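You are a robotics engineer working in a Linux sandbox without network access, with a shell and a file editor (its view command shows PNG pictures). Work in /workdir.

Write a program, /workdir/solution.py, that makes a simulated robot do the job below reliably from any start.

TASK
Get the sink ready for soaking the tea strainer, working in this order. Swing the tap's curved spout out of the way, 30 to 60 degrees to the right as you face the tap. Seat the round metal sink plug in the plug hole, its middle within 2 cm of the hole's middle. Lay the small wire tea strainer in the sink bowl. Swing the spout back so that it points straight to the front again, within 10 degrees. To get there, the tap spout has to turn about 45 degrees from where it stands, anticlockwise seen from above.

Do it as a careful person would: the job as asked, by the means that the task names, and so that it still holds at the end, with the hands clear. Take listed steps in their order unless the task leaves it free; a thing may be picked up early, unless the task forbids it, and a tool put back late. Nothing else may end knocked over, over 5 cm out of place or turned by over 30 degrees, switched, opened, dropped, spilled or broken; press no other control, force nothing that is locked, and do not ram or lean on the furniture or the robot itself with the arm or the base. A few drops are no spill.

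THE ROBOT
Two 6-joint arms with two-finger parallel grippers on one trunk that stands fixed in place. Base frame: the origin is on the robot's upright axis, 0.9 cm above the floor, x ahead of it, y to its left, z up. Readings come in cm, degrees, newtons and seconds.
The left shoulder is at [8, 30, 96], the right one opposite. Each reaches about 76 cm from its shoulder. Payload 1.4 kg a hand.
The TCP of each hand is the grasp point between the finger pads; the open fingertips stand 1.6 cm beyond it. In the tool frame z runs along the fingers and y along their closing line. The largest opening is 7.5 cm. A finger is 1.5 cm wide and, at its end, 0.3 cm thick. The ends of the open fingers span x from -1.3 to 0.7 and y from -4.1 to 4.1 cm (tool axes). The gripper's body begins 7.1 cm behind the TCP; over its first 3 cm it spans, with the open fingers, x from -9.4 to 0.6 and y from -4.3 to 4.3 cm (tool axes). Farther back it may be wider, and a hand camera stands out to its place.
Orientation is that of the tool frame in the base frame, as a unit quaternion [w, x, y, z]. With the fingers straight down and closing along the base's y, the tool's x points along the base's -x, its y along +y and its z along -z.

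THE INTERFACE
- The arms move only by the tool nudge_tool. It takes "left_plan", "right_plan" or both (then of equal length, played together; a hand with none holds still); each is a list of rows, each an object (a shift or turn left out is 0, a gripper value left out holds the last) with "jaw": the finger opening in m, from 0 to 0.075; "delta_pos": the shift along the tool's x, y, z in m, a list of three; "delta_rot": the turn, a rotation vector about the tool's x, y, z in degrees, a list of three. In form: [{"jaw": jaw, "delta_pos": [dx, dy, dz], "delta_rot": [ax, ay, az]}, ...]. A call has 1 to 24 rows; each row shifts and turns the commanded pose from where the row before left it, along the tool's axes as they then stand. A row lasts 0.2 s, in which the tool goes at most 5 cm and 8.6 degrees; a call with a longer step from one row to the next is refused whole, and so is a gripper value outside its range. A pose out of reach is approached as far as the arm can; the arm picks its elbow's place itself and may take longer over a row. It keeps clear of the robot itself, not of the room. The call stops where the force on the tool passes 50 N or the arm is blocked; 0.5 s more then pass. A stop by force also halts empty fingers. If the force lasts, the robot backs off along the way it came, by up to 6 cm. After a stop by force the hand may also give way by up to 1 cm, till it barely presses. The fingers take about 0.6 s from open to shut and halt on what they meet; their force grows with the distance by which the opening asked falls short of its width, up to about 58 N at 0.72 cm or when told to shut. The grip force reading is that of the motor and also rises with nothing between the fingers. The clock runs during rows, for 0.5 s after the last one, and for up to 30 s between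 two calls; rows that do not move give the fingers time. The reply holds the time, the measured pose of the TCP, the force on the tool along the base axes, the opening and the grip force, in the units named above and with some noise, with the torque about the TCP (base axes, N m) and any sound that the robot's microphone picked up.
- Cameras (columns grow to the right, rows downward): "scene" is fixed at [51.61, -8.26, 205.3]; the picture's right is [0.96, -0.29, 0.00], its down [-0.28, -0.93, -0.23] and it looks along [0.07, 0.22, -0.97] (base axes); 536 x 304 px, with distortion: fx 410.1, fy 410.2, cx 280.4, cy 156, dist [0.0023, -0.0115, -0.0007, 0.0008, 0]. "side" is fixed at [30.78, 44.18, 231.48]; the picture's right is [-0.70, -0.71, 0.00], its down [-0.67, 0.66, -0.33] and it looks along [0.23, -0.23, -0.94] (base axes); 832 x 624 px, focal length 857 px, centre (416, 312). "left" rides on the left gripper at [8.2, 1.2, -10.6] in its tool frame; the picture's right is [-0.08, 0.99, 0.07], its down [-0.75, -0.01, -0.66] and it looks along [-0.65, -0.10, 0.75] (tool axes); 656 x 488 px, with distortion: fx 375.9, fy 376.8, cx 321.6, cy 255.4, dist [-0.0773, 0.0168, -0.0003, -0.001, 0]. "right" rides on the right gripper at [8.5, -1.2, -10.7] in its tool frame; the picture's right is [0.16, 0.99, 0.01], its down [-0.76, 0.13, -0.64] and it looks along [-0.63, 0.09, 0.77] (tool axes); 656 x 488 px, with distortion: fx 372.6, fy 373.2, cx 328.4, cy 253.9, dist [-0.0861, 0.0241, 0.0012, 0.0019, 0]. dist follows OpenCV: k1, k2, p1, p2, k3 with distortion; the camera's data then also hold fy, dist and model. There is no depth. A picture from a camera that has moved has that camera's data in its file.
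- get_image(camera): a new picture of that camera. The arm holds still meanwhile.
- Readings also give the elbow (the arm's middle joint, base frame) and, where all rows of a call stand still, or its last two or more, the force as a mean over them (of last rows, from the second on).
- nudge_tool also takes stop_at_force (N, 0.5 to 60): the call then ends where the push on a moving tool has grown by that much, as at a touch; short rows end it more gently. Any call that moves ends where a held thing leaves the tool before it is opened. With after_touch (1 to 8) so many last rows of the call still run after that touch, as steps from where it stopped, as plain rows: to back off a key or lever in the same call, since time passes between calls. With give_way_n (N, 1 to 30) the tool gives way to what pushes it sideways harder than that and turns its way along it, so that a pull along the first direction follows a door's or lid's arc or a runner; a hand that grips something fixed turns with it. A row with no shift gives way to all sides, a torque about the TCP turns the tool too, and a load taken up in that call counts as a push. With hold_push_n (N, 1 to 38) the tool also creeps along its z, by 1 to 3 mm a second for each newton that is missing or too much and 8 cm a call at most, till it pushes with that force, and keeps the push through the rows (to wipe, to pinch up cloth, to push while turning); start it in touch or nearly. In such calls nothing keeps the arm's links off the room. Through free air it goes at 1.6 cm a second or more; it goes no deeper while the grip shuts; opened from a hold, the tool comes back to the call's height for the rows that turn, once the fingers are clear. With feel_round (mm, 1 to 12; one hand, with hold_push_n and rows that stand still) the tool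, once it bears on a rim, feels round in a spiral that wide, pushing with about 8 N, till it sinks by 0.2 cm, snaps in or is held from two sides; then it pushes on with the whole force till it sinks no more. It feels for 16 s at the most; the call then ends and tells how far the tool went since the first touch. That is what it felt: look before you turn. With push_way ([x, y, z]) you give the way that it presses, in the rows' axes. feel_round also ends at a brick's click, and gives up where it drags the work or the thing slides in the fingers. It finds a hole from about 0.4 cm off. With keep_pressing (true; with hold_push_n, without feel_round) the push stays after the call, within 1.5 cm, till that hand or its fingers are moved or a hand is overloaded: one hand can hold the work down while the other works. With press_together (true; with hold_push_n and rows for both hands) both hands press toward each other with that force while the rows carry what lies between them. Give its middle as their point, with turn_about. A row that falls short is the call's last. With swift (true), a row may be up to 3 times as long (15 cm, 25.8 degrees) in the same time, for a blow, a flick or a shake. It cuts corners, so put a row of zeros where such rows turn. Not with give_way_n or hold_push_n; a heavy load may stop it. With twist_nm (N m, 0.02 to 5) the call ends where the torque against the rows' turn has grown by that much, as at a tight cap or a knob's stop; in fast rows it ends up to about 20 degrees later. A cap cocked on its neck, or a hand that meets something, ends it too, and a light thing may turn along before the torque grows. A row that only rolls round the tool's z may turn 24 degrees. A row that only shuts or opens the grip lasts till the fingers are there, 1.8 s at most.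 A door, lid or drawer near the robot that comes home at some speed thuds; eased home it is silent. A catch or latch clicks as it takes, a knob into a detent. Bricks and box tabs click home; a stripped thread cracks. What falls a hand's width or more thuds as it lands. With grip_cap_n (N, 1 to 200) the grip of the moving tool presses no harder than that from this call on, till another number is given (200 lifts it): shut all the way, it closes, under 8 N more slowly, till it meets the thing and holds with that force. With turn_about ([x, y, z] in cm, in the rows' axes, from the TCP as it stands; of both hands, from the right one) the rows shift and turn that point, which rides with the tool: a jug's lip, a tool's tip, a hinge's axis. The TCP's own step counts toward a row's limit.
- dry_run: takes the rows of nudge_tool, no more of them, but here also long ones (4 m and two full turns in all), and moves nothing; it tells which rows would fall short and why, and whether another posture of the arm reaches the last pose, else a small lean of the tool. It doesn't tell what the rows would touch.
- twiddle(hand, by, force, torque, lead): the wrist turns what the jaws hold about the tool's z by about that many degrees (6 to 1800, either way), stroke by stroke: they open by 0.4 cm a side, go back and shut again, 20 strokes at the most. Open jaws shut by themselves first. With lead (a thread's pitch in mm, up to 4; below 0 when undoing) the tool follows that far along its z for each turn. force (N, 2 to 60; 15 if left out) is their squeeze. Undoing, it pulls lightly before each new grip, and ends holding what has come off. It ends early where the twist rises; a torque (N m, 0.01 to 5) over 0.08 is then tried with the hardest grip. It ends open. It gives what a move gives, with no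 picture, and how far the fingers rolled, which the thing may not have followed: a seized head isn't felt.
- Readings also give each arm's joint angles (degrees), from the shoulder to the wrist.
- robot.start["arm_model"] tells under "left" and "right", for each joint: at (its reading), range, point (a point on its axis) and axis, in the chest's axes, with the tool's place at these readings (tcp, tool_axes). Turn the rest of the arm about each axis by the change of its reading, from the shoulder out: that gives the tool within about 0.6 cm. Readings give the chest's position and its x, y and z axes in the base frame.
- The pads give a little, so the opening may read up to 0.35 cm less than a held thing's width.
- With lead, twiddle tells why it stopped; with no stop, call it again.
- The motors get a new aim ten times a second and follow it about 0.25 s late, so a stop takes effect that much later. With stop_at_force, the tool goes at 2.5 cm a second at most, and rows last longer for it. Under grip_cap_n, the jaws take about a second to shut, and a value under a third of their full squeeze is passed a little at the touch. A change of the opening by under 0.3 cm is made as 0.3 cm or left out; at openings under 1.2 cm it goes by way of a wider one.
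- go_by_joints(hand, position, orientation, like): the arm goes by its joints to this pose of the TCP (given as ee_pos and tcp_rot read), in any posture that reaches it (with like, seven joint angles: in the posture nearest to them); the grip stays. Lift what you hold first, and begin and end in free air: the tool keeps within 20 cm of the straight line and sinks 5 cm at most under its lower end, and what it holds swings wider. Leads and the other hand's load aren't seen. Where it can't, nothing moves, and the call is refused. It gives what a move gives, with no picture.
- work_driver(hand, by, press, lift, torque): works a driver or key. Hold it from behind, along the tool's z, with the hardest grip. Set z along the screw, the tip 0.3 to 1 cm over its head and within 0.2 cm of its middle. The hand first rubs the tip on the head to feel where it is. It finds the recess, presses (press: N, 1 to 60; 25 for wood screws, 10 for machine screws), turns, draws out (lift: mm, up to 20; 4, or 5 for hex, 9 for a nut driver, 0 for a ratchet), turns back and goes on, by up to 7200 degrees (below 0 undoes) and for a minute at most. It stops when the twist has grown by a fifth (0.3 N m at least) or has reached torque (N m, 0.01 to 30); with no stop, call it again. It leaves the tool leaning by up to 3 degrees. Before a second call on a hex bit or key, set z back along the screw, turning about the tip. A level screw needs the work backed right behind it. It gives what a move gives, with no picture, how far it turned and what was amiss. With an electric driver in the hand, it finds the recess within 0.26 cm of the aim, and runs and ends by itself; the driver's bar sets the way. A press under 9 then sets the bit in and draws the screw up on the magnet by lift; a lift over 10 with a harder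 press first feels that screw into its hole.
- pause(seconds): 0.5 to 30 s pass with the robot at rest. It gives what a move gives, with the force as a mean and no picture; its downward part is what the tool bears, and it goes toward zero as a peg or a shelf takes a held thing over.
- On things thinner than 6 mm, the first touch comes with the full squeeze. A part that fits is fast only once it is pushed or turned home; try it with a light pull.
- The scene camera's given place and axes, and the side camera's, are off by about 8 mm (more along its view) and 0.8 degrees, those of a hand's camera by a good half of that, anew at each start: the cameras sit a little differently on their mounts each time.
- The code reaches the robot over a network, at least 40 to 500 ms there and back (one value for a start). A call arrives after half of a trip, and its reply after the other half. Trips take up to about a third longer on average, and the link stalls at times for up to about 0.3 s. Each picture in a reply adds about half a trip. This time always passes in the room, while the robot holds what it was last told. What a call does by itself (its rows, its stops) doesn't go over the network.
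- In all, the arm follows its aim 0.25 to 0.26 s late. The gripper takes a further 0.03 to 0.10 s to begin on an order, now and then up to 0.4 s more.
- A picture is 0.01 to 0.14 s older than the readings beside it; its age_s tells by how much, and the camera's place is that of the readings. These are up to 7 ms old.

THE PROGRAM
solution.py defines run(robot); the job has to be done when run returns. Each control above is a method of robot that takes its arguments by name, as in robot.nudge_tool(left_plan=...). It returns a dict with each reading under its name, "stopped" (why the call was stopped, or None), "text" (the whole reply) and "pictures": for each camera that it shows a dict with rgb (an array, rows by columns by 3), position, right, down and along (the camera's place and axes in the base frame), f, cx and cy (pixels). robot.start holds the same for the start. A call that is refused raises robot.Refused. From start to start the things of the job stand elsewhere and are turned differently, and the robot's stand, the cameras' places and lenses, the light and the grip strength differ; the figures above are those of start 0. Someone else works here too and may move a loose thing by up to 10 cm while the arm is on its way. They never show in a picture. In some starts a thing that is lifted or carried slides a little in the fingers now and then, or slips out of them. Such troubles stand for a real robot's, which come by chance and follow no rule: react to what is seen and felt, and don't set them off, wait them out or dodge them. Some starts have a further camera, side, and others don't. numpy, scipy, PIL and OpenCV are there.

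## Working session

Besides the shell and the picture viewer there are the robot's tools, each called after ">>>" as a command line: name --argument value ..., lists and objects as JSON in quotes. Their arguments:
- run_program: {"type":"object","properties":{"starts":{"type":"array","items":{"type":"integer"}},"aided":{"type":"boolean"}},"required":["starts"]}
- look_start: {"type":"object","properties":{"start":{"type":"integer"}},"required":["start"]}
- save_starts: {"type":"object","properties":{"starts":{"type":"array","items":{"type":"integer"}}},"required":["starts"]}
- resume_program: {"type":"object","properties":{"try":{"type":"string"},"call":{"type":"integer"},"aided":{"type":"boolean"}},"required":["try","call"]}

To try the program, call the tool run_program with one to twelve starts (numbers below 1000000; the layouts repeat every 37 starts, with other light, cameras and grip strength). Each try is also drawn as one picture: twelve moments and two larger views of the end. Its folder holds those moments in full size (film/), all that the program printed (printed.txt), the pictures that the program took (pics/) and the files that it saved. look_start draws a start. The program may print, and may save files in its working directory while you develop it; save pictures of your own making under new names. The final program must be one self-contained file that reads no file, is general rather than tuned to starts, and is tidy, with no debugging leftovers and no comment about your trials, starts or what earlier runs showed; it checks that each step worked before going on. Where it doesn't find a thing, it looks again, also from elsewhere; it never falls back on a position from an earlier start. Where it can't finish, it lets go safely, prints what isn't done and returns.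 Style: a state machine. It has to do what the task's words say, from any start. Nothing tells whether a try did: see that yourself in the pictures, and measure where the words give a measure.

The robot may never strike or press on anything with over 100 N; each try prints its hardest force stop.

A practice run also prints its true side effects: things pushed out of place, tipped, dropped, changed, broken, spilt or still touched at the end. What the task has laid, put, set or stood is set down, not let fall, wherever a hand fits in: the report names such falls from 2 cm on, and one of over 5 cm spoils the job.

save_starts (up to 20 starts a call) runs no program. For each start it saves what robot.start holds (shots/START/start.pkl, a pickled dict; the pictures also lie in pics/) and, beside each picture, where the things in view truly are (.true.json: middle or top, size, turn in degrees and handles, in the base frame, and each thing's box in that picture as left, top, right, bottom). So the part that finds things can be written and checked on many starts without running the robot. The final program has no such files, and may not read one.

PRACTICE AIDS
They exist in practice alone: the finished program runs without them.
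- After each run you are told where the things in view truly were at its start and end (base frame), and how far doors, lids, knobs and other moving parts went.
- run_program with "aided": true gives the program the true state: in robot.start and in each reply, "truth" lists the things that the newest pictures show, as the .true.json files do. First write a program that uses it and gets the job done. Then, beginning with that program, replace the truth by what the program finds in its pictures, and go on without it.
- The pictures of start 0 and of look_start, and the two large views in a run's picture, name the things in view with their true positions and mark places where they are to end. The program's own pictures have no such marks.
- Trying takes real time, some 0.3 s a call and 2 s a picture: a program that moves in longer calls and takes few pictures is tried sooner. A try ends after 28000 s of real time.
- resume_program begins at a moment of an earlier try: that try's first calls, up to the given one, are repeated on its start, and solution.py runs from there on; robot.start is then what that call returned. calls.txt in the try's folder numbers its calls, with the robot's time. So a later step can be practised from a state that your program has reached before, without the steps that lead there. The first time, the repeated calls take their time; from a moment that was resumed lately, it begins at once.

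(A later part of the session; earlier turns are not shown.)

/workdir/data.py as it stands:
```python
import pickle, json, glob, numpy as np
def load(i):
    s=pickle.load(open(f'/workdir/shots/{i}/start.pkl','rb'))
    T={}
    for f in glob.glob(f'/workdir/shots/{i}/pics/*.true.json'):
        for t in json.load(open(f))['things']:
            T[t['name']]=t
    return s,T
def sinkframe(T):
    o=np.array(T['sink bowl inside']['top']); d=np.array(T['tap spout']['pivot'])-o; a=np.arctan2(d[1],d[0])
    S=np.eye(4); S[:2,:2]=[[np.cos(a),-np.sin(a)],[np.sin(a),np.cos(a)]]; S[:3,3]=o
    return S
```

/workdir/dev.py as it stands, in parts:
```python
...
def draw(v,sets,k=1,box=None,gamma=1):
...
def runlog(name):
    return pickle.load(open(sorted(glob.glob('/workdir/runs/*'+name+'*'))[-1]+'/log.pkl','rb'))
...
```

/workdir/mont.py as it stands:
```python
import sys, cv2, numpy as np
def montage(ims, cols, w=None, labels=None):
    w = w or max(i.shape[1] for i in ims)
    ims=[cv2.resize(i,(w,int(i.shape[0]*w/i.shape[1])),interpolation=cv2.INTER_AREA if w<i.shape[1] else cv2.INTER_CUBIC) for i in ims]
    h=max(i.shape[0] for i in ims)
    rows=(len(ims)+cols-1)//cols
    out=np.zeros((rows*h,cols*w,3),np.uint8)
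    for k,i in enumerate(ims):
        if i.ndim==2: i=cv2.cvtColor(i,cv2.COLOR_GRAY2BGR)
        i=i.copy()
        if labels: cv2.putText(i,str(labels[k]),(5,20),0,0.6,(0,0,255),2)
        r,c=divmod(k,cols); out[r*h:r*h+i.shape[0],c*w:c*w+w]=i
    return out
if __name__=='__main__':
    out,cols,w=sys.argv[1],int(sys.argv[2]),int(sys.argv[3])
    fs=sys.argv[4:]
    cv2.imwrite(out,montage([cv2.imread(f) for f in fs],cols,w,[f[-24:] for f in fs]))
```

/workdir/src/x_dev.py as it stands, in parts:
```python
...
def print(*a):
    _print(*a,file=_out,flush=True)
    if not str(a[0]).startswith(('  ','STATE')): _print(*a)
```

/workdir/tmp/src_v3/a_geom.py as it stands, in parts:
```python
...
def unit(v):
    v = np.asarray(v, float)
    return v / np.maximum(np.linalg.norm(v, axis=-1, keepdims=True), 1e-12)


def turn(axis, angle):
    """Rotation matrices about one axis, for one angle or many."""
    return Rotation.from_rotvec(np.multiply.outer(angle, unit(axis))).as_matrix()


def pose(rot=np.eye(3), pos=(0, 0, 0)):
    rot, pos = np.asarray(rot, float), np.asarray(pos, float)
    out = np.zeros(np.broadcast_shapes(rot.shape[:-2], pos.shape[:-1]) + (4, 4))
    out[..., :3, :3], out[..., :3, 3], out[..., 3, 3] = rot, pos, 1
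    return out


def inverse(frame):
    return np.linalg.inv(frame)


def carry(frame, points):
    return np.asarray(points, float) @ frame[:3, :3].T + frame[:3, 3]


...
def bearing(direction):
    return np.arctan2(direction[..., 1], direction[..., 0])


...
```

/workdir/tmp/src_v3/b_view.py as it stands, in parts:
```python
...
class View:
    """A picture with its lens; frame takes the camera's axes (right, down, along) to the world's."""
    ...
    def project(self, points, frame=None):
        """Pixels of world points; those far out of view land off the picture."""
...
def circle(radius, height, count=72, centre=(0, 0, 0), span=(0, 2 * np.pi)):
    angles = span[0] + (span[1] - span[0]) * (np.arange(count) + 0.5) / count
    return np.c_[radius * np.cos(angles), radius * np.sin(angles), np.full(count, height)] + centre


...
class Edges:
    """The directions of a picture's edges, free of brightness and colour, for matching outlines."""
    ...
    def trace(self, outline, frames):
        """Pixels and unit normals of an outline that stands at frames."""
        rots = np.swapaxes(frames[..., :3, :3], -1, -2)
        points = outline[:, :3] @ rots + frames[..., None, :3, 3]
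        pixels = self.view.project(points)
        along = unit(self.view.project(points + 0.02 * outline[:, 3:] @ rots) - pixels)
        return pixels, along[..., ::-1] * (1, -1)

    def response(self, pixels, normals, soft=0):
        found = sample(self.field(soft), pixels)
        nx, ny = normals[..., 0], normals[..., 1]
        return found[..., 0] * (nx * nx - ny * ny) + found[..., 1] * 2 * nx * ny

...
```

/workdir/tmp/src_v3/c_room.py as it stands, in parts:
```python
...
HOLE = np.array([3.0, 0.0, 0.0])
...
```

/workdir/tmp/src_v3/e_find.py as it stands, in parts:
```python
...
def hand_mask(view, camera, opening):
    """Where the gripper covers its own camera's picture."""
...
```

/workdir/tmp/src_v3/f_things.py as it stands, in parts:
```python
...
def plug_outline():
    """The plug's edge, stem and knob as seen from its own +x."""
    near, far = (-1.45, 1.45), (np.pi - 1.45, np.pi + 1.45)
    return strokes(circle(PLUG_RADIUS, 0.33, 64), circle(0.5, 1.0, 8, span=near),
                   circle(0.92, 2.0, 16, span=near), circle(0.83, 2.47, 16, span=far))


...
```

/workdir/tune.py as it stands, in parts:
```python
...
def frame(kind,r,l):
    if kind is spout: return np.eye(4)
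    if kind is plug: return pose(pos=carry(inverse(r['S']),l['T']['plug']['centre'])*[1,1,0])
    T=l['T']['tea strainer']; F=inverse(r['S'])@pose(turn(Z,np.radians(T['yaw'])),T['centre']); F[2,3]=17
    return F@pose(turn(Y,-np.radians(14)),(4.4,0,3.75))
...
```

View /workdir/tmp/m.png

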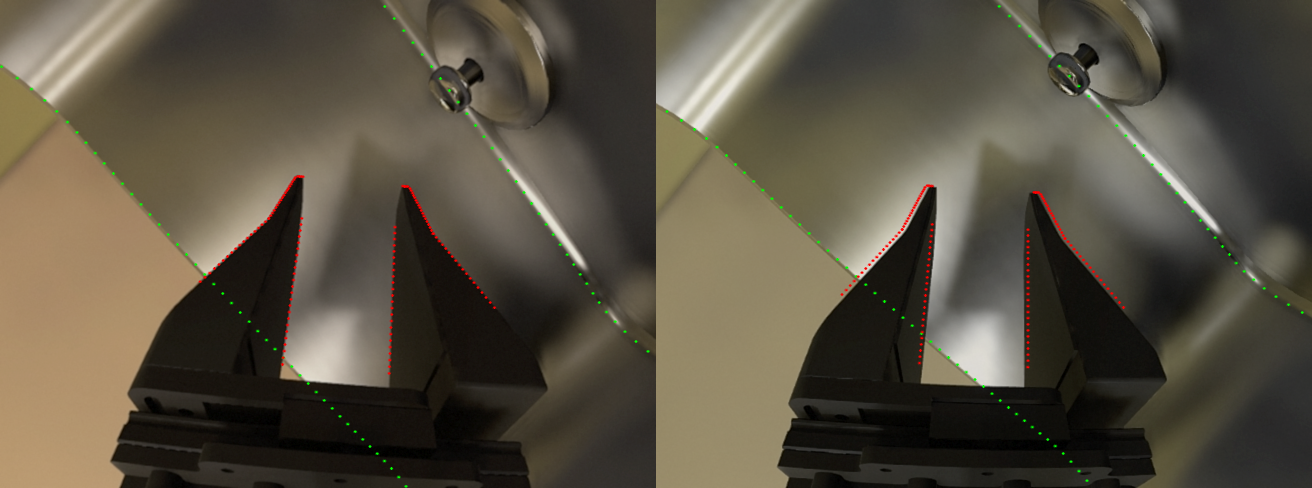

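```bash
cd /workdir && export OMP_NUM_THREADS=1 OPENBLAS_NUM_THREADS=1 && python - <<'E'
from dev import *
ims=[]
for nm in ('027_start2112','027_start2260'):
    l=[x for x in runlog(nm) if x['tag']=='drag_plug'][0]; v=View(l['pic']); v.frame=l['true']@l['cam']; eye=v.frame[:3,3]
    p=l['found'][0][1][:3,3]; t=np.array((1.8,18.1,0)); c=v.project(p+Z)
    f=lambda p:carry(pose(turn(Z,bearing(eye-p)),p),plug_outline()[:,:3])
    ims.append(draw(v,[(f(p),(0,0,255)),(f(t),(0,255,0))],3,(c[0]-95,0,c[0]+85,150),.7))
cv2.imwrite('tmp/m.png',montage(ims,2))
R=[]
for d in sorted(glob.glob('runs/02[0-7]_*')):
    try: L=pickle.load(open(d+'/log.pkl','rb'))
    except Exception: continue
    for l in L:
        for k,fr,s in l['found']:
            if k=='plug' and s>.4 and l['S'] is not None:
                t=carry(inverse(l['S']),l['T']['plug']['centre'])*(1,1,0); eye=(l['true']@l['cam'])[:3,3]; e=fr[:3,3]-t
                if np.linalg.norm(e)<2: R.append((np.degrees(np.arcsin(unit(eye-t)[2])),e@unit((t-eye)*(1,1,0)),t[1]>17 and t[0]>0))
R=np.array(R)
for lo in range(20,90,10):
    for f in (0,1):
        m=(R[:,0]>=lo)&(R[:,0]<lo+10)&(R[:,2]==f)
        if m.any(): print(lo,f,m.sum(),R[m,1].mean().round(2),R[m,1].std().round(2))
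E
```

```text
Traceback (most recent call last):
  File "<stdin>", line 16, in <module>
IndexError: too many indices for array: array is 1-dimensional, but 2 were indexed
```

View /workdir/tmp/m.png

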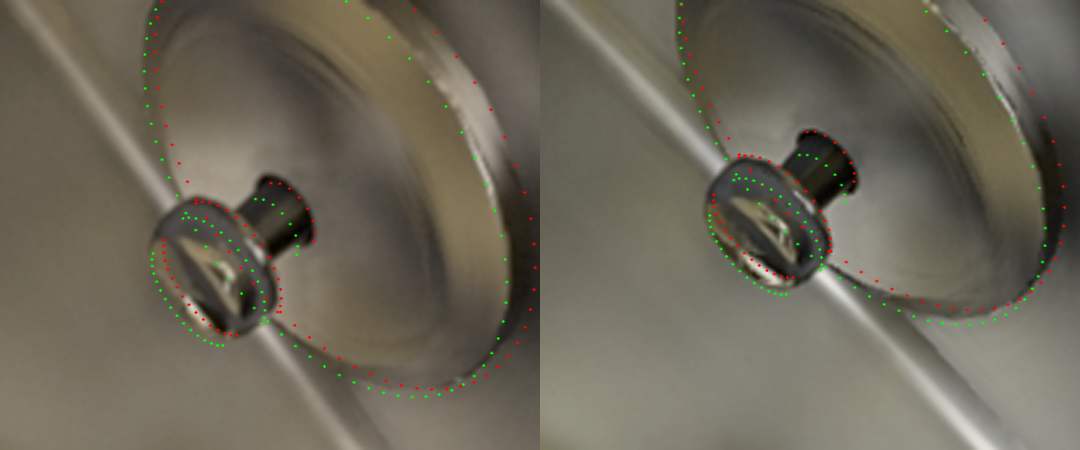

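```bash
cd /workdir && export OMP_NUM_THREADS=1 OPENBLAS_NUM_THREADS=1; cat > t32.py <<'E'
from dev import *
D=[]
for d in sorted(glob.glob('runs/02[0-7]_*')):
    try: L=pickle.load(open(d+'/log.pkl','rb'))
    except Exception: continue
    for l in L:
        for k,fr,s in l['found']:
            if k=='plug' and s>.4 and l['S'] is not None:
                t=carry(inverse(l['S']),l['T']['plug']['centre']); z=t[2]-1.33; t[2]=0; F=l['true']@l['cam']; eye=F[:3,3]; e=fr[:3,3]-t
                if np.linalg.norm(e)<2: D.append(dict(pic=l['pic'],frame=F,cam=l['cam'],w=l['w'],t=t,z=z,f=fr[:3,3],s=s,ls=l['s'],el=np.degrees(np.arcsin(unit(eye-t)[2])),e=e@unit((t-eye)*(1,1,0))))
pickle.dump(D,open('tmp/plugs.pkl','wb')); R=np.array([(x['el'],x['e']) for x in D]); print(len(D))
for lo in range(20,90,10):
    m=(R[:,0]>=lo)&(R[:,0]<lo+10)
    if m.any(): print(lo,m.sum(),R[m,1].mean().round(2),R[m,1].std().round(2))
E
python t32.py; ls -la runs/027_start2112/log.pkl; df -h /workdir | tail -1
```

```text
-rw-r--r-- 1 agent agent 16406487 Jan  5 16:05 runs/027_start2112/log.pkl
/dev/vda        252G  4.7G   77G   6% /Traceback (most recent call last):
  File "/workdir/t32.py", line 9, in <module>
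    t=carry(inverse(l['S']),l['T']['plug']['centre']); z=t[2]-1.33; t[2]=0; F=l['true']@l['cam']; eye=F[:3,3]; e=fr[:3,3]-t
                                                                                                                 ~~^^^^^^
IndexError: too many indices for array: array is 1-dimensional, but 2 were indexed
```

```bash
cd /workdir && export OMP_NUM_THREADS=1 OPENBLAS_NUM_THREADS=1 && sed -i "s/runs\/02\[0-7\]_/runs\/02[1-7]_/" t32.py && python t32.py && cat > t33.py <<'E'
from dev import *
D=pickle.load(open('tmp/plugs.pkl','rb'))
rs=np.arange(-4.2,4.2,.02); zs=np.arange(3.2,-.5,-.02)
G=np.stack(np.meshgrid(rs,zs),-1); acc={}
for x in D:
    eye=x['frame'][:3,3]
    if np.linalg.norm(eye-x['t'])>30 or np.linalg.norm(x['t']-HOLE)<7.5: continue
    v=View(x['pic']); v.frame=x['frame']; e=Edges(v,hand_mask(v,x['cam'],x['w']))
    u=unit((eye-x['t'])*(1,1,0)); sd=np.cross(Z,u); c=x['t']+sd*((x['f']-x['t'])@sd)
    Fm=pose(turn(Z,bearing(u)),c); m=0
    for a in (-.9,-.6,-.3,0,.3,.6,.9):
        o=np.stack([G[...,0]*np.cos(a),G[...,0]*np.sin(a),G[...,1],0*G[...,0]-np.sin(a),0*G[...,0]+np.cos(a),0*G[...,0]],-1).reshape(-1,6)
        m=m+e.response(*e.trace(o,Fm)).reshape(G.shape[:2])/7
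    acc.setdefault(int(np.digitize(x['el'],(38,52,66))),[]).append(m)
ims=[]
for k in sorted(acc):
    im=np.uint8(np.clip(np.mean(acc[k],0)*600+60,0,255)); im=cv2.cvtColor(im,cv2.COLOR_GRAY2BGR); print(k,len(acc[k]))
    for r,z in ((3.38,.33),(-3.38,.33),(.5,1),(.92,2),(-.83,2.47)): cv2.circle(im,(int((r+4.2)/.02),int((3.2-z)/.02)),3,(0,0,255),-1)
    ims.append(im)
cv2.imwrite('tmp/m.png',montage(ims,2))
E
python t33.py
```

```text
247
20 13 -0.27 0.25
30 33 -0.09 0.3
40 42 0.08 0.27
50 57 -0.02 0.19
60 60 0.09 0.16
70 41 0.1 0.07
80 1 -0.07 0.0
0 40
1 28
2 16
3 10
```

View /workdir/tmp/m.png

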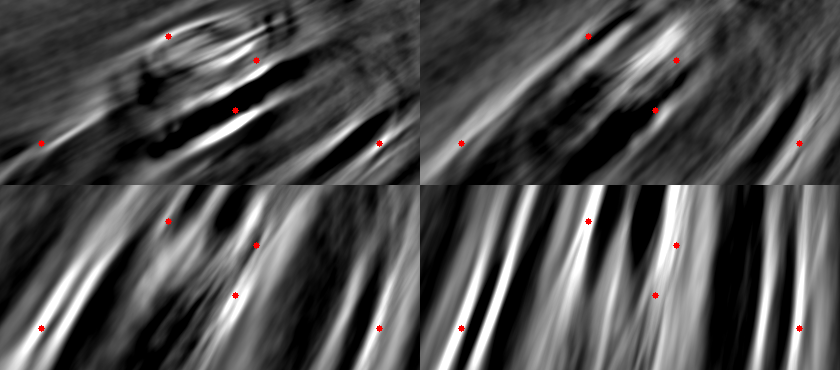

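```bash
cd /workdir && wc -l src/*.py && cat build.sh edit.py && cat src/a_geom.py src/b_view.py src/c_room.py
```

```text
  162 src/a_geom.py
  189 src/b_view.py
   99 src/c_room.py
  338 src/d_arm.py
  116 src/e_find.py
  127 src/f_things.py
  201 src/g_plan.py
  339 src/h_job.py
   23 src/x1.py
   32 src/x2.py
   23 src/x3.py
   13 src/x4.py
   25 src/x5.py
    4 src/x_blind.py
   30 src/x_common.py
   74 src/x_dev.py
   11 src/x_drop.py
    3 src/x_noside.py
 1809 total
#!/bin/sh
# build.sh [extra dev files]: no argument = the clean program
cd /workdir; cat src/[a-w]_*.py > solution.py
for f in "$@"; do cat src/$f.py >> solution.py; done
python -c "import solution"
def sub(f,*pairs):
    s=open('/workdir/src/'+f).read()
    for a,b in zip(pairs[::2],pairs[1::2]):
        assert s.count(a)==1,(f,a,s.count(a)); s=s.replace(a,b)
    open('/workdir/src/'+f,'w').write(s)
from collections import Counter
from dataclasses import dataclass
from enum import Enum, auto
from itertools import chain

import cv2
import numpy as np
from scipy import ndimage
from scipy.sparse import csgraph
from scipy.spatial import KDTree
from scipy.spatial.transform import Rotation


# ---------------------------------------------------------------- geometry (cm, radians)

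def unit(v):
    v = np.asarray(v, float)
    return v / np.maximum(np.linalg.norm(v, axis=-1, keepdims=True), 1e-12)


def turn(axis, angle):
    """Rotation matrices about one axis, for one angle or many."""
    return Rotation.from_rotvec(np.multiply.outer(angle, unit(axis))).as_matrix()


def pose(rot=np.eye(3), pos=(0, 0, 0)):
    rot, pos = np.asarray(rot, float), np.asarray(pos, float)
    out = np.zeros(np.broadcast_shapes(rot.shape[:-2], pos.shape[:-1]) + (4, 4))
    out[..., :3, :3], out[..., :3, 3], out[..., 3, 3] = rot, pos, 1
    return out


def inverse(frame):
    return np.linalg.inv(frame)


def carry(frame, points):
    return np.asarray(points, float) @ frame[:3, :3].T + frame[:3, 3]


def shifted(frame, by):
    return pose(frame[..., :3, :3], frame[..., :3, 3] + np.asarray(by, float))


def rotvec(rot):
    return Rotation.from_matrix(rot).as_rotvec()


def small_pose(six):
    return pose(Rotation.from_rotvec(six[..., 3:]).as_matrix(), six[..., :3])


def between(first, last, shares):
    """Poses on the straight way from one pose to another."""
    shares = np.asarray(shares, float)[:, None]
    swing = rotvec(first[:3, :3].T @ last[:3, :3])
    rots = first[:3, :3] @ Rotation.from_rotvec(shares * swing).as_matrix()
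    return pose(rots, first[:3, 3] + shares * (last[:3, 3] - first[:3, 3]))


def gap(first, last):
    """Distance (cm) and angle (degrees) between two poses."""
    return (np.linalg.norm(last[:3, 3] - first[:3, 3]),
            np.degrees(np.linalg.norm(rotvec(first[:3, :3].T @ last[:3, :3]))))


def grid(*axes):
    return np.stack([a.ravel() for a in np.meshgrid(*axes, indexing="ij")], 1).astype(float)


X, Y, Z = np.eye(3)


def level_pose(x, y, z, yaw):
    return pose(turn(Z, yaw), np.stack(np.broadcast_arrays(x, y, z), -1))


def attitude(yaw, pitch, lean=0.0):
    """Tool rotations: the fingers pitched out from straight down toward yaw, their closing line leaned off level."""
    return turn(Z, yaw) @ turn(Y, -pitch) @ np.diag([-1.0, 1, -1]) @ turn(X, lean)


def bearing(direction):
    return np.arctan2(direction[..., 1], direction[..., 0])


def backed(tools, back, up):
    """Tool poses drawn back along the fingers and raised."""
    return shifted(tools, up * Z - back * tools[..., :3, 2])


class Kinematics:
    """One arm: a yaw, three pitches, a wrist yaw and a roll, read from the robot's own arm model."""

    USED = [0, 1, 3, 4, 5, 6]

    def __init__(self, model, chest):
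        self.at = np.radians(model["at"])[self.USED]
        self.limits = np.radians(model["range"])[self.USED]
        self.axes = unit(np.array(model["axis"])[self.USED])
        self.points = np.array(model["point"])[self.USED] + chest
        tool_rot = Rotation.from_matrix(np.array(model["tool_axes"]).T).as_matrix()
        self.tool = pose(tool_rot, np.array(model["tcp"]) + chest)
        foot, shoulder, elbow, wrist, yaw_point, roll_point = self.points
        centre = roll_point + self.axes[5] * ((yaw_point - roll_point) @ self.axes[5])
        self.foot = foot
        self.centre_in_tool = carry(inverse(self.tool), centre)
        ahead = np.cross(self.axes[1], Z)
        self.heading = np.arctan2(ahead[1], ahead[0])
        self.shoulder = np.array([(shoulder - foot) @ ahead, shoulder[2]])
        spans = np.array([elbow - shoulder, wrist - elbow, centre - wrist])
        self.lengths = np.hypot(spans @ ahead, spans[:, 2])
        self.pitches = np.arctan2(spans @ ahead, spans[:, 2]) % (2 * np.pi)
        self.limits[2, 0] = self.at[2] - (self.pitches[1] - self.pitches[0]) + 0.03

    def links(self, joints):
        """How each link has moved from the model's posture: (postures, 6, 4, 4)."""
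        joints = np.atleast_2d(joints)
        frames, frame = [], np.eye(4)
        for k in range(6):
            rot = turn(self.axes[k], joints[:, k] - self.at[k])
            frame = frame @ pose(rot, self.points[k] - rot @ self.points[k])
            frames.append(frame)
        return np.stack(frames, 1)

    def forward(self, joints):
        return self.links(joints)[:, 5] @ self.tool

    def solve(self, tools):
        """Elbow-up joints for tool poses, and whether the arm is long enough for them."""
        tools = tools.reshape(-1, 4, 4)
        rot = tools[:, :3, :3]
        centre = rot @ self.centre_in_tool + tools[:, :3, 3]
        ahead = unit((centre - self.foot) * [1, 1, 0])
        hand = np.arctan2((rot[:, :, 2] * ahead).sum(1), rot[:, 2, 2])
        upper, fore, last = self.lengths
        out = ((centre - self.foot) * ahead).sum(1) - self.shoulder[0] - last * np.sin(hand)
        up = centre[:, 2] - self.shoulder[1] - last * np.cos(hand)
        span = np.hypot(out, up)
        bend = np.arccos(np.clip((span ** 2 - upper ** 2 - fore ** 2) / (2 * upper * fore), -1, 1))
        first = np.arctan2(out, up) - np.arctan2(fore * np.sin(bend), upper + fore * np.cos(bend))
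        pitches = np.stack([first, first + bend, hand], 1) - self.pitches
        change = np.zeros((len(tools), 6))
        change[:, 0] = (np.arctan2(ahead[:, 1], ahead[:, 0]) - self.heading) * self.axes[0, 2]
        change[:, 1:4] = np.diff(pitches, axis=1, prepend=0)
        arm = turn(self.axes[0], change[:, 0]) @ turn(self.axes[1], pitches[:, 2])
        rest = arm.transpose(0, 2, 1) @ rot @ self.tool[:3, :3].T
        for k, probe in ((4, self.axes[5]), (5, self.axes[4])):
            moved = rest @ probe
            change[:, k] = np.arctan2(moved @ np.cross(self.axes[k], probe), moved @ probe)
            rest = turn(self.axes[k], -change[:, k]) @ rest
        middle = self.limits.mean(1)
        joints = (self.at + change - middle + np.pi) % (2 * np.pi) - np.pi + middle
        return joints, span < upper + fore

    def levers(self, joints):
        """How fast the TCP rises with each joint, in each posture."""
        heights = [self.forward(joints + step)[:, 2, 3] for step in 1e-4 * np.eye(6)]
        return (heights - self.forward(joints)[:, 2, 3]).T / 1e-4

    def room(self, joints):
        return np.minimum(joints - self.limits[:, 0], self.limits[:, 1] - joints).min(-1)


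# ---------------------------------------------------------------- pictures
< truncated lines 245-250 >
...elf.rgb = np.ascontiguousarray(picture["rgb"], np.uint8)
        self.height, self.width = self.rgb.shape[:2]
        axes = np.array([picture["right"], picture["down"], picture["along"]], float).T
        self.frame = pose(Rotation.from_matrix(axes).as_matrix(), picture["position"])
        self.focal = np.array([picture["f"], picture.get("fy", picture["f"])], float)
        self.centre = np.array([picture["cx"], picture["cy"]], float)
        self.dist = np.array(picture.get("dist", np.zeros(5)), float)

    def project(self, points, frame=None):
        """Pixels of world points; those far out of view land off the picture."""
        frame = self.frame if frame is None else frame
        local = (np.asarray(points, float) - frame[:3, 3]) @ frame[:3, :3]
        depth = np.maximum(local[..., 2], 1e-3)
        x, y = local[..., 0] / depth, local[..., 1] / depth
        k1, k2, p1, p2, k3 = self.dist
        r2 = np.minimum(x * x + y * y, 3.0)
        gain = 1 + r2 * (k1 + r2 * (k2 + r2 * k3))
        near = r2 < 3.0
        u = x * gain + near * (2 * p1 * x * y + p2 * (r2 + 2 * x * x))
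        v = y * gain + near * (p1 * (r2 + 2 * y * y) + 2 * p2 * x * y)
        return np.clip(np.stack([u, v], -1) * self.focal + self.centre, -2e4, 2e4)

    def rays(self, pixels, frame=None):
        frame = self.frame if frame is None else frame
        pixels = np.asarray(pixels, float)
        flat = ((pixels - self.centre) / self.focal).reshape(-1, 1, 2)
        flat = cv2.undistortPoints(flat, np.eye(3), self.dist).reshape(pixels.shape)
        return unit(np.concatenate([flat, np.ones_like(flat[..., :1])], -1)) @ frame[:3, :3].T

    def on_level(self, pixels, height, frame=None):
        """Where the pixels' rays meet a level plane."""
        eye = (self.frame if frame is None else frame)[:3, 3]
        rays = self.rays(pixels, frame)
        return eye + rays * ((height - eye[2]) / np.minimum(rays[..., 2:], -1e-3))

    def inside(self, pixels, border=2):
        return ((pixels[..., 0] >= border) & (pixels[..., 0] <= self.width - 1 - border)
                & (pixels[..., 1] >= border) & (pixels[..., 1] <= self.height - 1 - border))


def sample(image, pixels):
    """Bilinear values of an image at any array of pixels; zero outside."""
    flat = np.asarray(pixels, np.float32).reshape(-1, 2)
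    padded = np.zeros((-(-max(len(flat), 1) // 1024) * 1024, 2), np.float32)
    padded[:len(flat)] = flat
    values = cv2.remap(image, padded.reshape(-1, 1024, 2), None, cv2.INTER_LINEAR)
    return values.reshape((-1,) + image.shape[2:])[:len(flat)].reshape(np.shape(pixels)[:-1] + image.shape[2:])


def blur(image, sigma):
    return cv2.GaussianBlur(image, (0, 0), sigma) if sigma else image


def strokes(*lines):
    """An outline: rows of a point and the direction of its line."""
    return np.concatenate([np.c_[line, unit(np.gradient(line, axis=0))] for line in lines])


def circle(radius, height, count=72, centre=(0, 0, 0), span=(0, 2 * np.pi)):
    angles = span[0] + (span[1] - span[0]) * (np.arange(count) + 0.5) / count
    return np.c_[radius * np.cos(angles), radius * np.sin(angles), np.full(count, height)] + centre


def tube_sides(line, radius, eye):
    """The two silhouettes of a tube round a line, as seen from eye."""
    sideways = unit(np.cross(np.gradient(line, axis=0), line - eye))
    return line + radius * sideways, line - radius * sideways


def moved(frame, outline):
    return np.c_[carry(frame, outline[:, :3]), outline[:, 3:] @ frame[:3, :3].T]


class Edges:
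    """The directions of a picture's edges, free of brightness and colour, for matching outlines."""

    def __init__(self, view, hidden=None):
        self.view = view
        self.open = np.ones(view.rgb.shape[:2], np.float32) if hidden is None else np.float32(~hidden)
        image = blur(np.log(view.rgb.astype(np.float32) + 25), 0.7)
        gx, gy = cv2.Scharr(image, -1, 1, 0) / 32, cv2.Scharr(image, -1, 0, 1) / 32
        energy = (gx * gx + gy * gy).sum(2)
        doubled = np.dstack([(gx * gx - gy * gy).sum(2), 2 * (gx * gy).sum(2)])
        grain = np.percentile(blur(energy, 2)[self.open > 0], 15)
        field = doubled * (self.open / (0.5 * energy + blur(energy, 2.5) + 3 * grain + 1e-4))[..., None]
        self.fields = {0: field - blur(field, 9) * self.open[..., None]}
        scatter = blur(energy, 2) - np.linalg.norm(blur(doubled, 2), axis=2)
        self.speckle = self.open * scatter / (scatter + 0.1 * blur(energy, 2) + 4 * grain + 1e-4)

    def field(self, soft):
        if soft not in self.fields:
            self.fields[soft] = blur(self.fields[0], soft) * np.float32(np.hypot(soft, 1.2) / 1.2)
        return self.fields[soft]

    def trace(self, outline, frames):
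        """Pixels and unit normals of an outline that stands at frames."""
        rots = np.swapaxes(frames[..., :3, :3], -1, -2)
        points = outline[:, :3] @ rots + frames[..., None, :3, 3]
        pixels = self.view.project(points)
        along = unit(self.view.project(points + 0.02 * outline[:, 3:] @ rots) - pixels)
        return pixels, along[..., ::-1] * (1, -1)

    def response(self, pixels, normals, soft=0):
        found = sample(self.field(soft), pixels)
        nx, ny = normals[..., 0], normals[..., 1]
        return found[..., 0] * (nx * nx - ny * ny) + found[..., 1] * 2 * nx * ny

    def match(self, outline, frames, soft=0):
        """How much of an outline lies on edges at each of the frames: 0 by chance, 1 at best."""
        frames = frames.reshape(-1, 4, 4)
        scores = []
        for part in np.array_split(frames, 1 + len(frames) * len(outline) // 100000):
            stretches = ndimage.uniform_filter1d(self.response(*self.trace(outline, part), soft), 5, axis=1)
            scores.append(np.tanh(stretches / 0.45).mean(1))
        return np.concatenate(scores)

    def speckle_at(self, points, frames):
        """The mean speckle at a thing's points, for each of its frames."""
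        placed = points @ np.swapaxes(frames[:, :3, :3], 1, 2) + frames[:, None, :3, 3]
        return sample(self.speckle, self.view.project(placed)).mean(1)

    def shown(self, outline, frame, spacing=0.0):
        """The part of an outline that is in the picture and not behind the hand, thinned to a spacing in pixels."""
        pixels = self.view.project(carry(frame, outline[:, :3]))
        keep = self.view.inside(pixels) & (sample(self.open, pixels) > 0.5)
        outline, pixels = outline[keep], pixels[keep]
        if spacing and len(outline):
            run = np.cumsum(np.minimum(np.linalg.norm(np.diff(pixels, axis=0, prepend=0), axis=1), spacing))
            outline = outline[np.diff(run // spacing, prepend=-1) > 0]
        return outline

    def settle(self, outline, place, spread, start=None, reaches=(4, 3, 2, 2, 1.5, 1.5, 1.2, 1.2)):
        """Draws an outline onto the nearest edges. place turns parameters into its frame; spread is their prior."""
        spread = np.asarray(spread, float)
        values = np.zeros(len(spread)) if start is None else np.array(start, float)
        if len(outline) < 10:
            return values
        for reach in reaches:
            pixels, normals = self.trace(outline, place(values))
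            offsets = np.arange(-2.5 * reach, 2.5 * reach + 0.01, 0.5)
            profile = self.response(pixels[:, None] + offsets[:, None] * normals[:, None], normals[:, None])
            profile = np.minimum(profile, ndimage.uniform_filter1d(profile, 5, axis=0))
            pull = np.maximum(profile, 0) ** 3 * np.exp(-0.5 * (offsets / reach) ** 2)
            miss = pull @ offsets / (pull.sum(1) + 1e-9)
            trust = pull.sum(1) / (pull.sum(1) + 0.25) / reach ** 2
            slopes = self.slopes(outline, place, spread, values)
            normal = slopes.T * trust @ slopes + np.eye(len(spread))
            values += 1.3 * spread * np.linalg.solve(normal, slopes.T * trust @ miss - values / spread)
        return values

    def search(self, outline, place, spread, seeds=None, softs=(6, 4, 2.5, 1.5), bonus=None, width=20):
        """Finds an outline from coarse to fine, following several guesses; gives the best parameters and score."""
        spread, random = np.asarray(spread, float), np.random.default_rng(0)
        if len(outline) < 20:
            return 0 * spread, 0.0

        def score(trials, soft, part):
            frames = place(trials)
            return (self.match(part, frames, soft) - 0.002 * ((trials / spread) ** 2).sum(1)
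                    + (bonus(frames, max(soft, 1.5)) if bonus else 0))

        trials = random.normal(0, spread, (200 * width, len(spread))) if seeds is None else seeds
        slopes = self.slopes(outline, place, spread, 0 * spread)
        sparse = outline[::1 + len(outline) // 150]
        for soft in softs:
            scatter = np.linalg.cholesky(inverse(slopes.T @ slopes / len(slopes) / (0.5 * soft) ** 2
                                                 + 4 * np.eye(len(spread))))
            kept = trials[best_apart(trials / spread @ inverse(scatter).T, score(trials, soft, sparse), 1.5, width)]
            steps = random.normal(0, 1, (len(kept), 60, len(spread))) @ scatter.T * spread
            trials = np.r_[kept, (kept[:, None] + steps).reshape(-1, len(spread))]
        kept = trials[best_apart(trials / spread @ inverse(scatter).T, score(trials, 1, sparse), 2, 5)]
        fits = np.array([self.settle(outline, place, spread, start, (2.5, 2, 2, 1.5, 1.5, 1.2, 1.2)) for start in kept])
        fits = np.r_[fits, kept]
        scores = score(fits, 0, outline)
        return fits[scores.argmax()], scores.max()

    def slopes(self, outline, place, spread, values):
        """How far each point of an outline moves across its line, in pixels, for one spread of each parameter."""
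        pixels, normals = self.trace(outline, place(values))
        nudged = self.trace(outline, place(values + 0.01 * np.diag(spread)))[0]
        return ((nudged - pixels) * normals).sum(2).T * 100


# ---------------------------------------------------------------- the sink unit's shape
# Sink frame: origin in the middle of the bowl's floor, x toward the tap, y to the left, z up.

COUNTER, RIM = 17.0, 17.3
FRONT, BACK, LEFT_WALL = -31.5, 30.4, 42.5
HOLE = np.array([3.0, 0.0, 0.0])
TAP = np.array([23.5, 0.0, 0.0])
SPOUT_REACH, SPOUT_BEND, SPOUT_MOUTH, SPOUT_RADIUS = 19.0, 42.8, 37.4, 1.05
DRAIN_RINGS = ((4.56, 0.0), (3.05, 0.0), (2.03, 0.2))
PLUG_RADIUS, PLUG_KNOB = 3.38, np.array([0.0, 0.0, 2.1])
PLUG_SPHERES = np.r_[np.c_[circle(2.8, 0.6, 8), np.full(8, 0.6)], [(0, 0, 1.7, 1.1)]]
STRAINER_SPHERES = np.r_[np.c_[circle(2.3, -1.0, 6), np.full(6, 1.4)], [(0, 0, -2.0, 1.9), (4.2, 0, -0.2, 0.6)],
                         grid((-6, -8.5, -11, -13.6), (-0.5, 0.5), [-0.1], [0.4])]
STRAINER_FEET = np.array([(-14.1, 0, -0.3), (-14.1, 0, 0.05), (3.5, 0, 0.05), (-0.9, 0, -3.8)])
UPRIGHT = pose(turn(Y, np.radians(-13.8)), (0, 0, 3.9))
OVERTURNED = pose(turn(X, np.pi), (0, 0, 0.15))


def box_distance(points, centre, half, corner=0.0):
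    """Signed distance to a box with rounded corners, in as many dimensions as centre has."""
    over = np.abs(points[..., :len(centre)] - centre) - half + corner
    return np.linalg.norm(np.maximum(over, 0), axis=-1) + np.minimum(over.max(-1), 0) - corner


def level_under(points):
    return np.where(box_distance(points, (0, 0), (18.45, 22.97), 4.85) < 0, 0.0, COUNTER)


def spout_line(angle):
    """The middle line of the spout from its foot to its mouth, swung anticlockwise by angle."""
    bend = np.linspace(0, np.pi, 25)
    rise, drop = np.linspace(27, SPOUT_BEND - 1, 12), np.linspace(SPOUT_BEND - 0.7, SPOUT_MOUTH, 8)
    out = np.r_[0 * rise, SPOUT_REACH / 2 * (1 - np.cos(bend)), 0 * drop + SPOUT_REACH]
    up = np.r_[rise, SPOUT_BEND + SPOUT_REACH / 2 * np.sin(bend), drop]
    return TAP + np.outer(out, turn(Z, angle) @ -X) + np.outer(up, Z)


def spout_distance(points, angle):
    local = (points - TAP) @ turn(Z, angle)
    out, side, up = -local[..., 0], local[..., 1], local[..., 2]
    arc = np.hypot(out - SPOUT_REACH / 2, up - SPOUT_BEND) - SPOUT_REACH / 2
    mouth = np.hypot(out - SPOUT_REACH, np.maximum(SPOUT_MOUTH - up, 0))
    return np.hypot(np.where(up > SPOUT_BEND, arc, mouth), side) - SPOUT_RADIUS - 0.2


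def room_distance(points):
    """Distance to the counter, the bowl, the walls, the shelf and the tap's body with its lever."""
    x, y, z = points[..., 0], points[..., 1], points[..., 2]
    beside = np.maximum(-box_distance(points, (0, 0), (17.3, 21.8), 4.5), FRONT - x)
    above = z - np.where(np.abs(y) < 27.5, RIM, COUNTER)
    top = np.hypot(np.maximum(beside, 0), np.maximum(above, 0)) + np.minimum(np.maximum(beside, above), 0)
    floor = np.maximum(z, FRONT - 4 - x)
    column = np.hypot(np.hypot(x - TAP[0], y), np.maximum(z - SPOUT_BEND, 0)) - 2.5
    lever = box_distance(points, (TAP[0], -4, 25), (2.5, 4, 9))
    shelf = box_distance(points, (20, -80, 76), (12, 60, 16))
    return np.min([top, floor, column, lever, shelf, BACK - x, LEFT_WALL - y], 0)


def arm_spheres(kin):
    """Spheres that cover the arm in the model's posture: rows of link, x, y, z, radius."""
    _, shoulder, elbow, wrist = kin.points[:4]
    across, rows = kin.axes[1], []
    centre = carry(kin.tool, kin.centre_in_tool)
    tube = turn(across, np.arctan2(6, 24.5)) @ unit(wrist - elbow)
    motor = unit(kin.points[4] - centre)
    rows += [(1, *(shoulder + share * (elbow - shoulder)), 3.7) for share in (0.5, 0.67, 0.84, 1)]
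    for side in (-1.2, 1.2):
        rows += [(2, *(wrist - back * tube + side * across), 1.8 if back else 3.0) for back in np.arange(0, 21, 2.5)]
    rows += [(3, *(centre + out * motor), 3.5) for out in (4, 7)]
    rows += [(3, *((centre + wrist) / 2), 3.8), (4, *centre, 3.2)]
    hand = [(-4.4, 0, -13, 3.0), (-4.4, 0, -10, 3.0)]
    hand += [(x, y, z, 1.2) for x, y, z in grid((-8.4, -4.4, -0.4), (-3.4, 3.4), (-9, -6.8))]
    rows += [(5, *carry(kin.tool, row[:3]), row[3]) for row in hand]
    return np.array(rows)


def camera_spheres(camera):
    """The hand camera and its stalk in the tool frame: rows of x, y, z, radius."""
    cube = camera[:3, 3] - 2.0 * camera[:3, 2]
    root = np.array([-2.0, 0.0, cube[2]])
    return np.array([(*cube, 1.8)] + [(*(root + share * (cube - root)), 0.8) for share in (0.3, 0.5, 0.7)])


def finger_spheres(opening, tips=True):
    shape = [(-4.0, 0.7, -3.0, 0.8), (-0.4, 1.3, -5.3, 1.2), (-5.5, 1.3, -5.3, 1.2)]
    if tips:
        shape += [(-0.2, 0.15, 1.2, 0.4), (-0.1, 0.3, -1.2, 0.7), (-2.5, 0.3, -1.2, 0.5)]
    return np.array([(x, side * (opening / 2 + y), z, r) for x, y, z, r in shape for side in (-1, 1)])


def placed_spheres(frame, spheres):
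    return np.c_[carry(frame, spheres[:, :3]), spheres[:, 3]]


def spheres_distance(points, spheres):
    distance, nearest = KDTree(spheres[:, :3]).query(points)
    return distance - spheres[nearest, 3]
```

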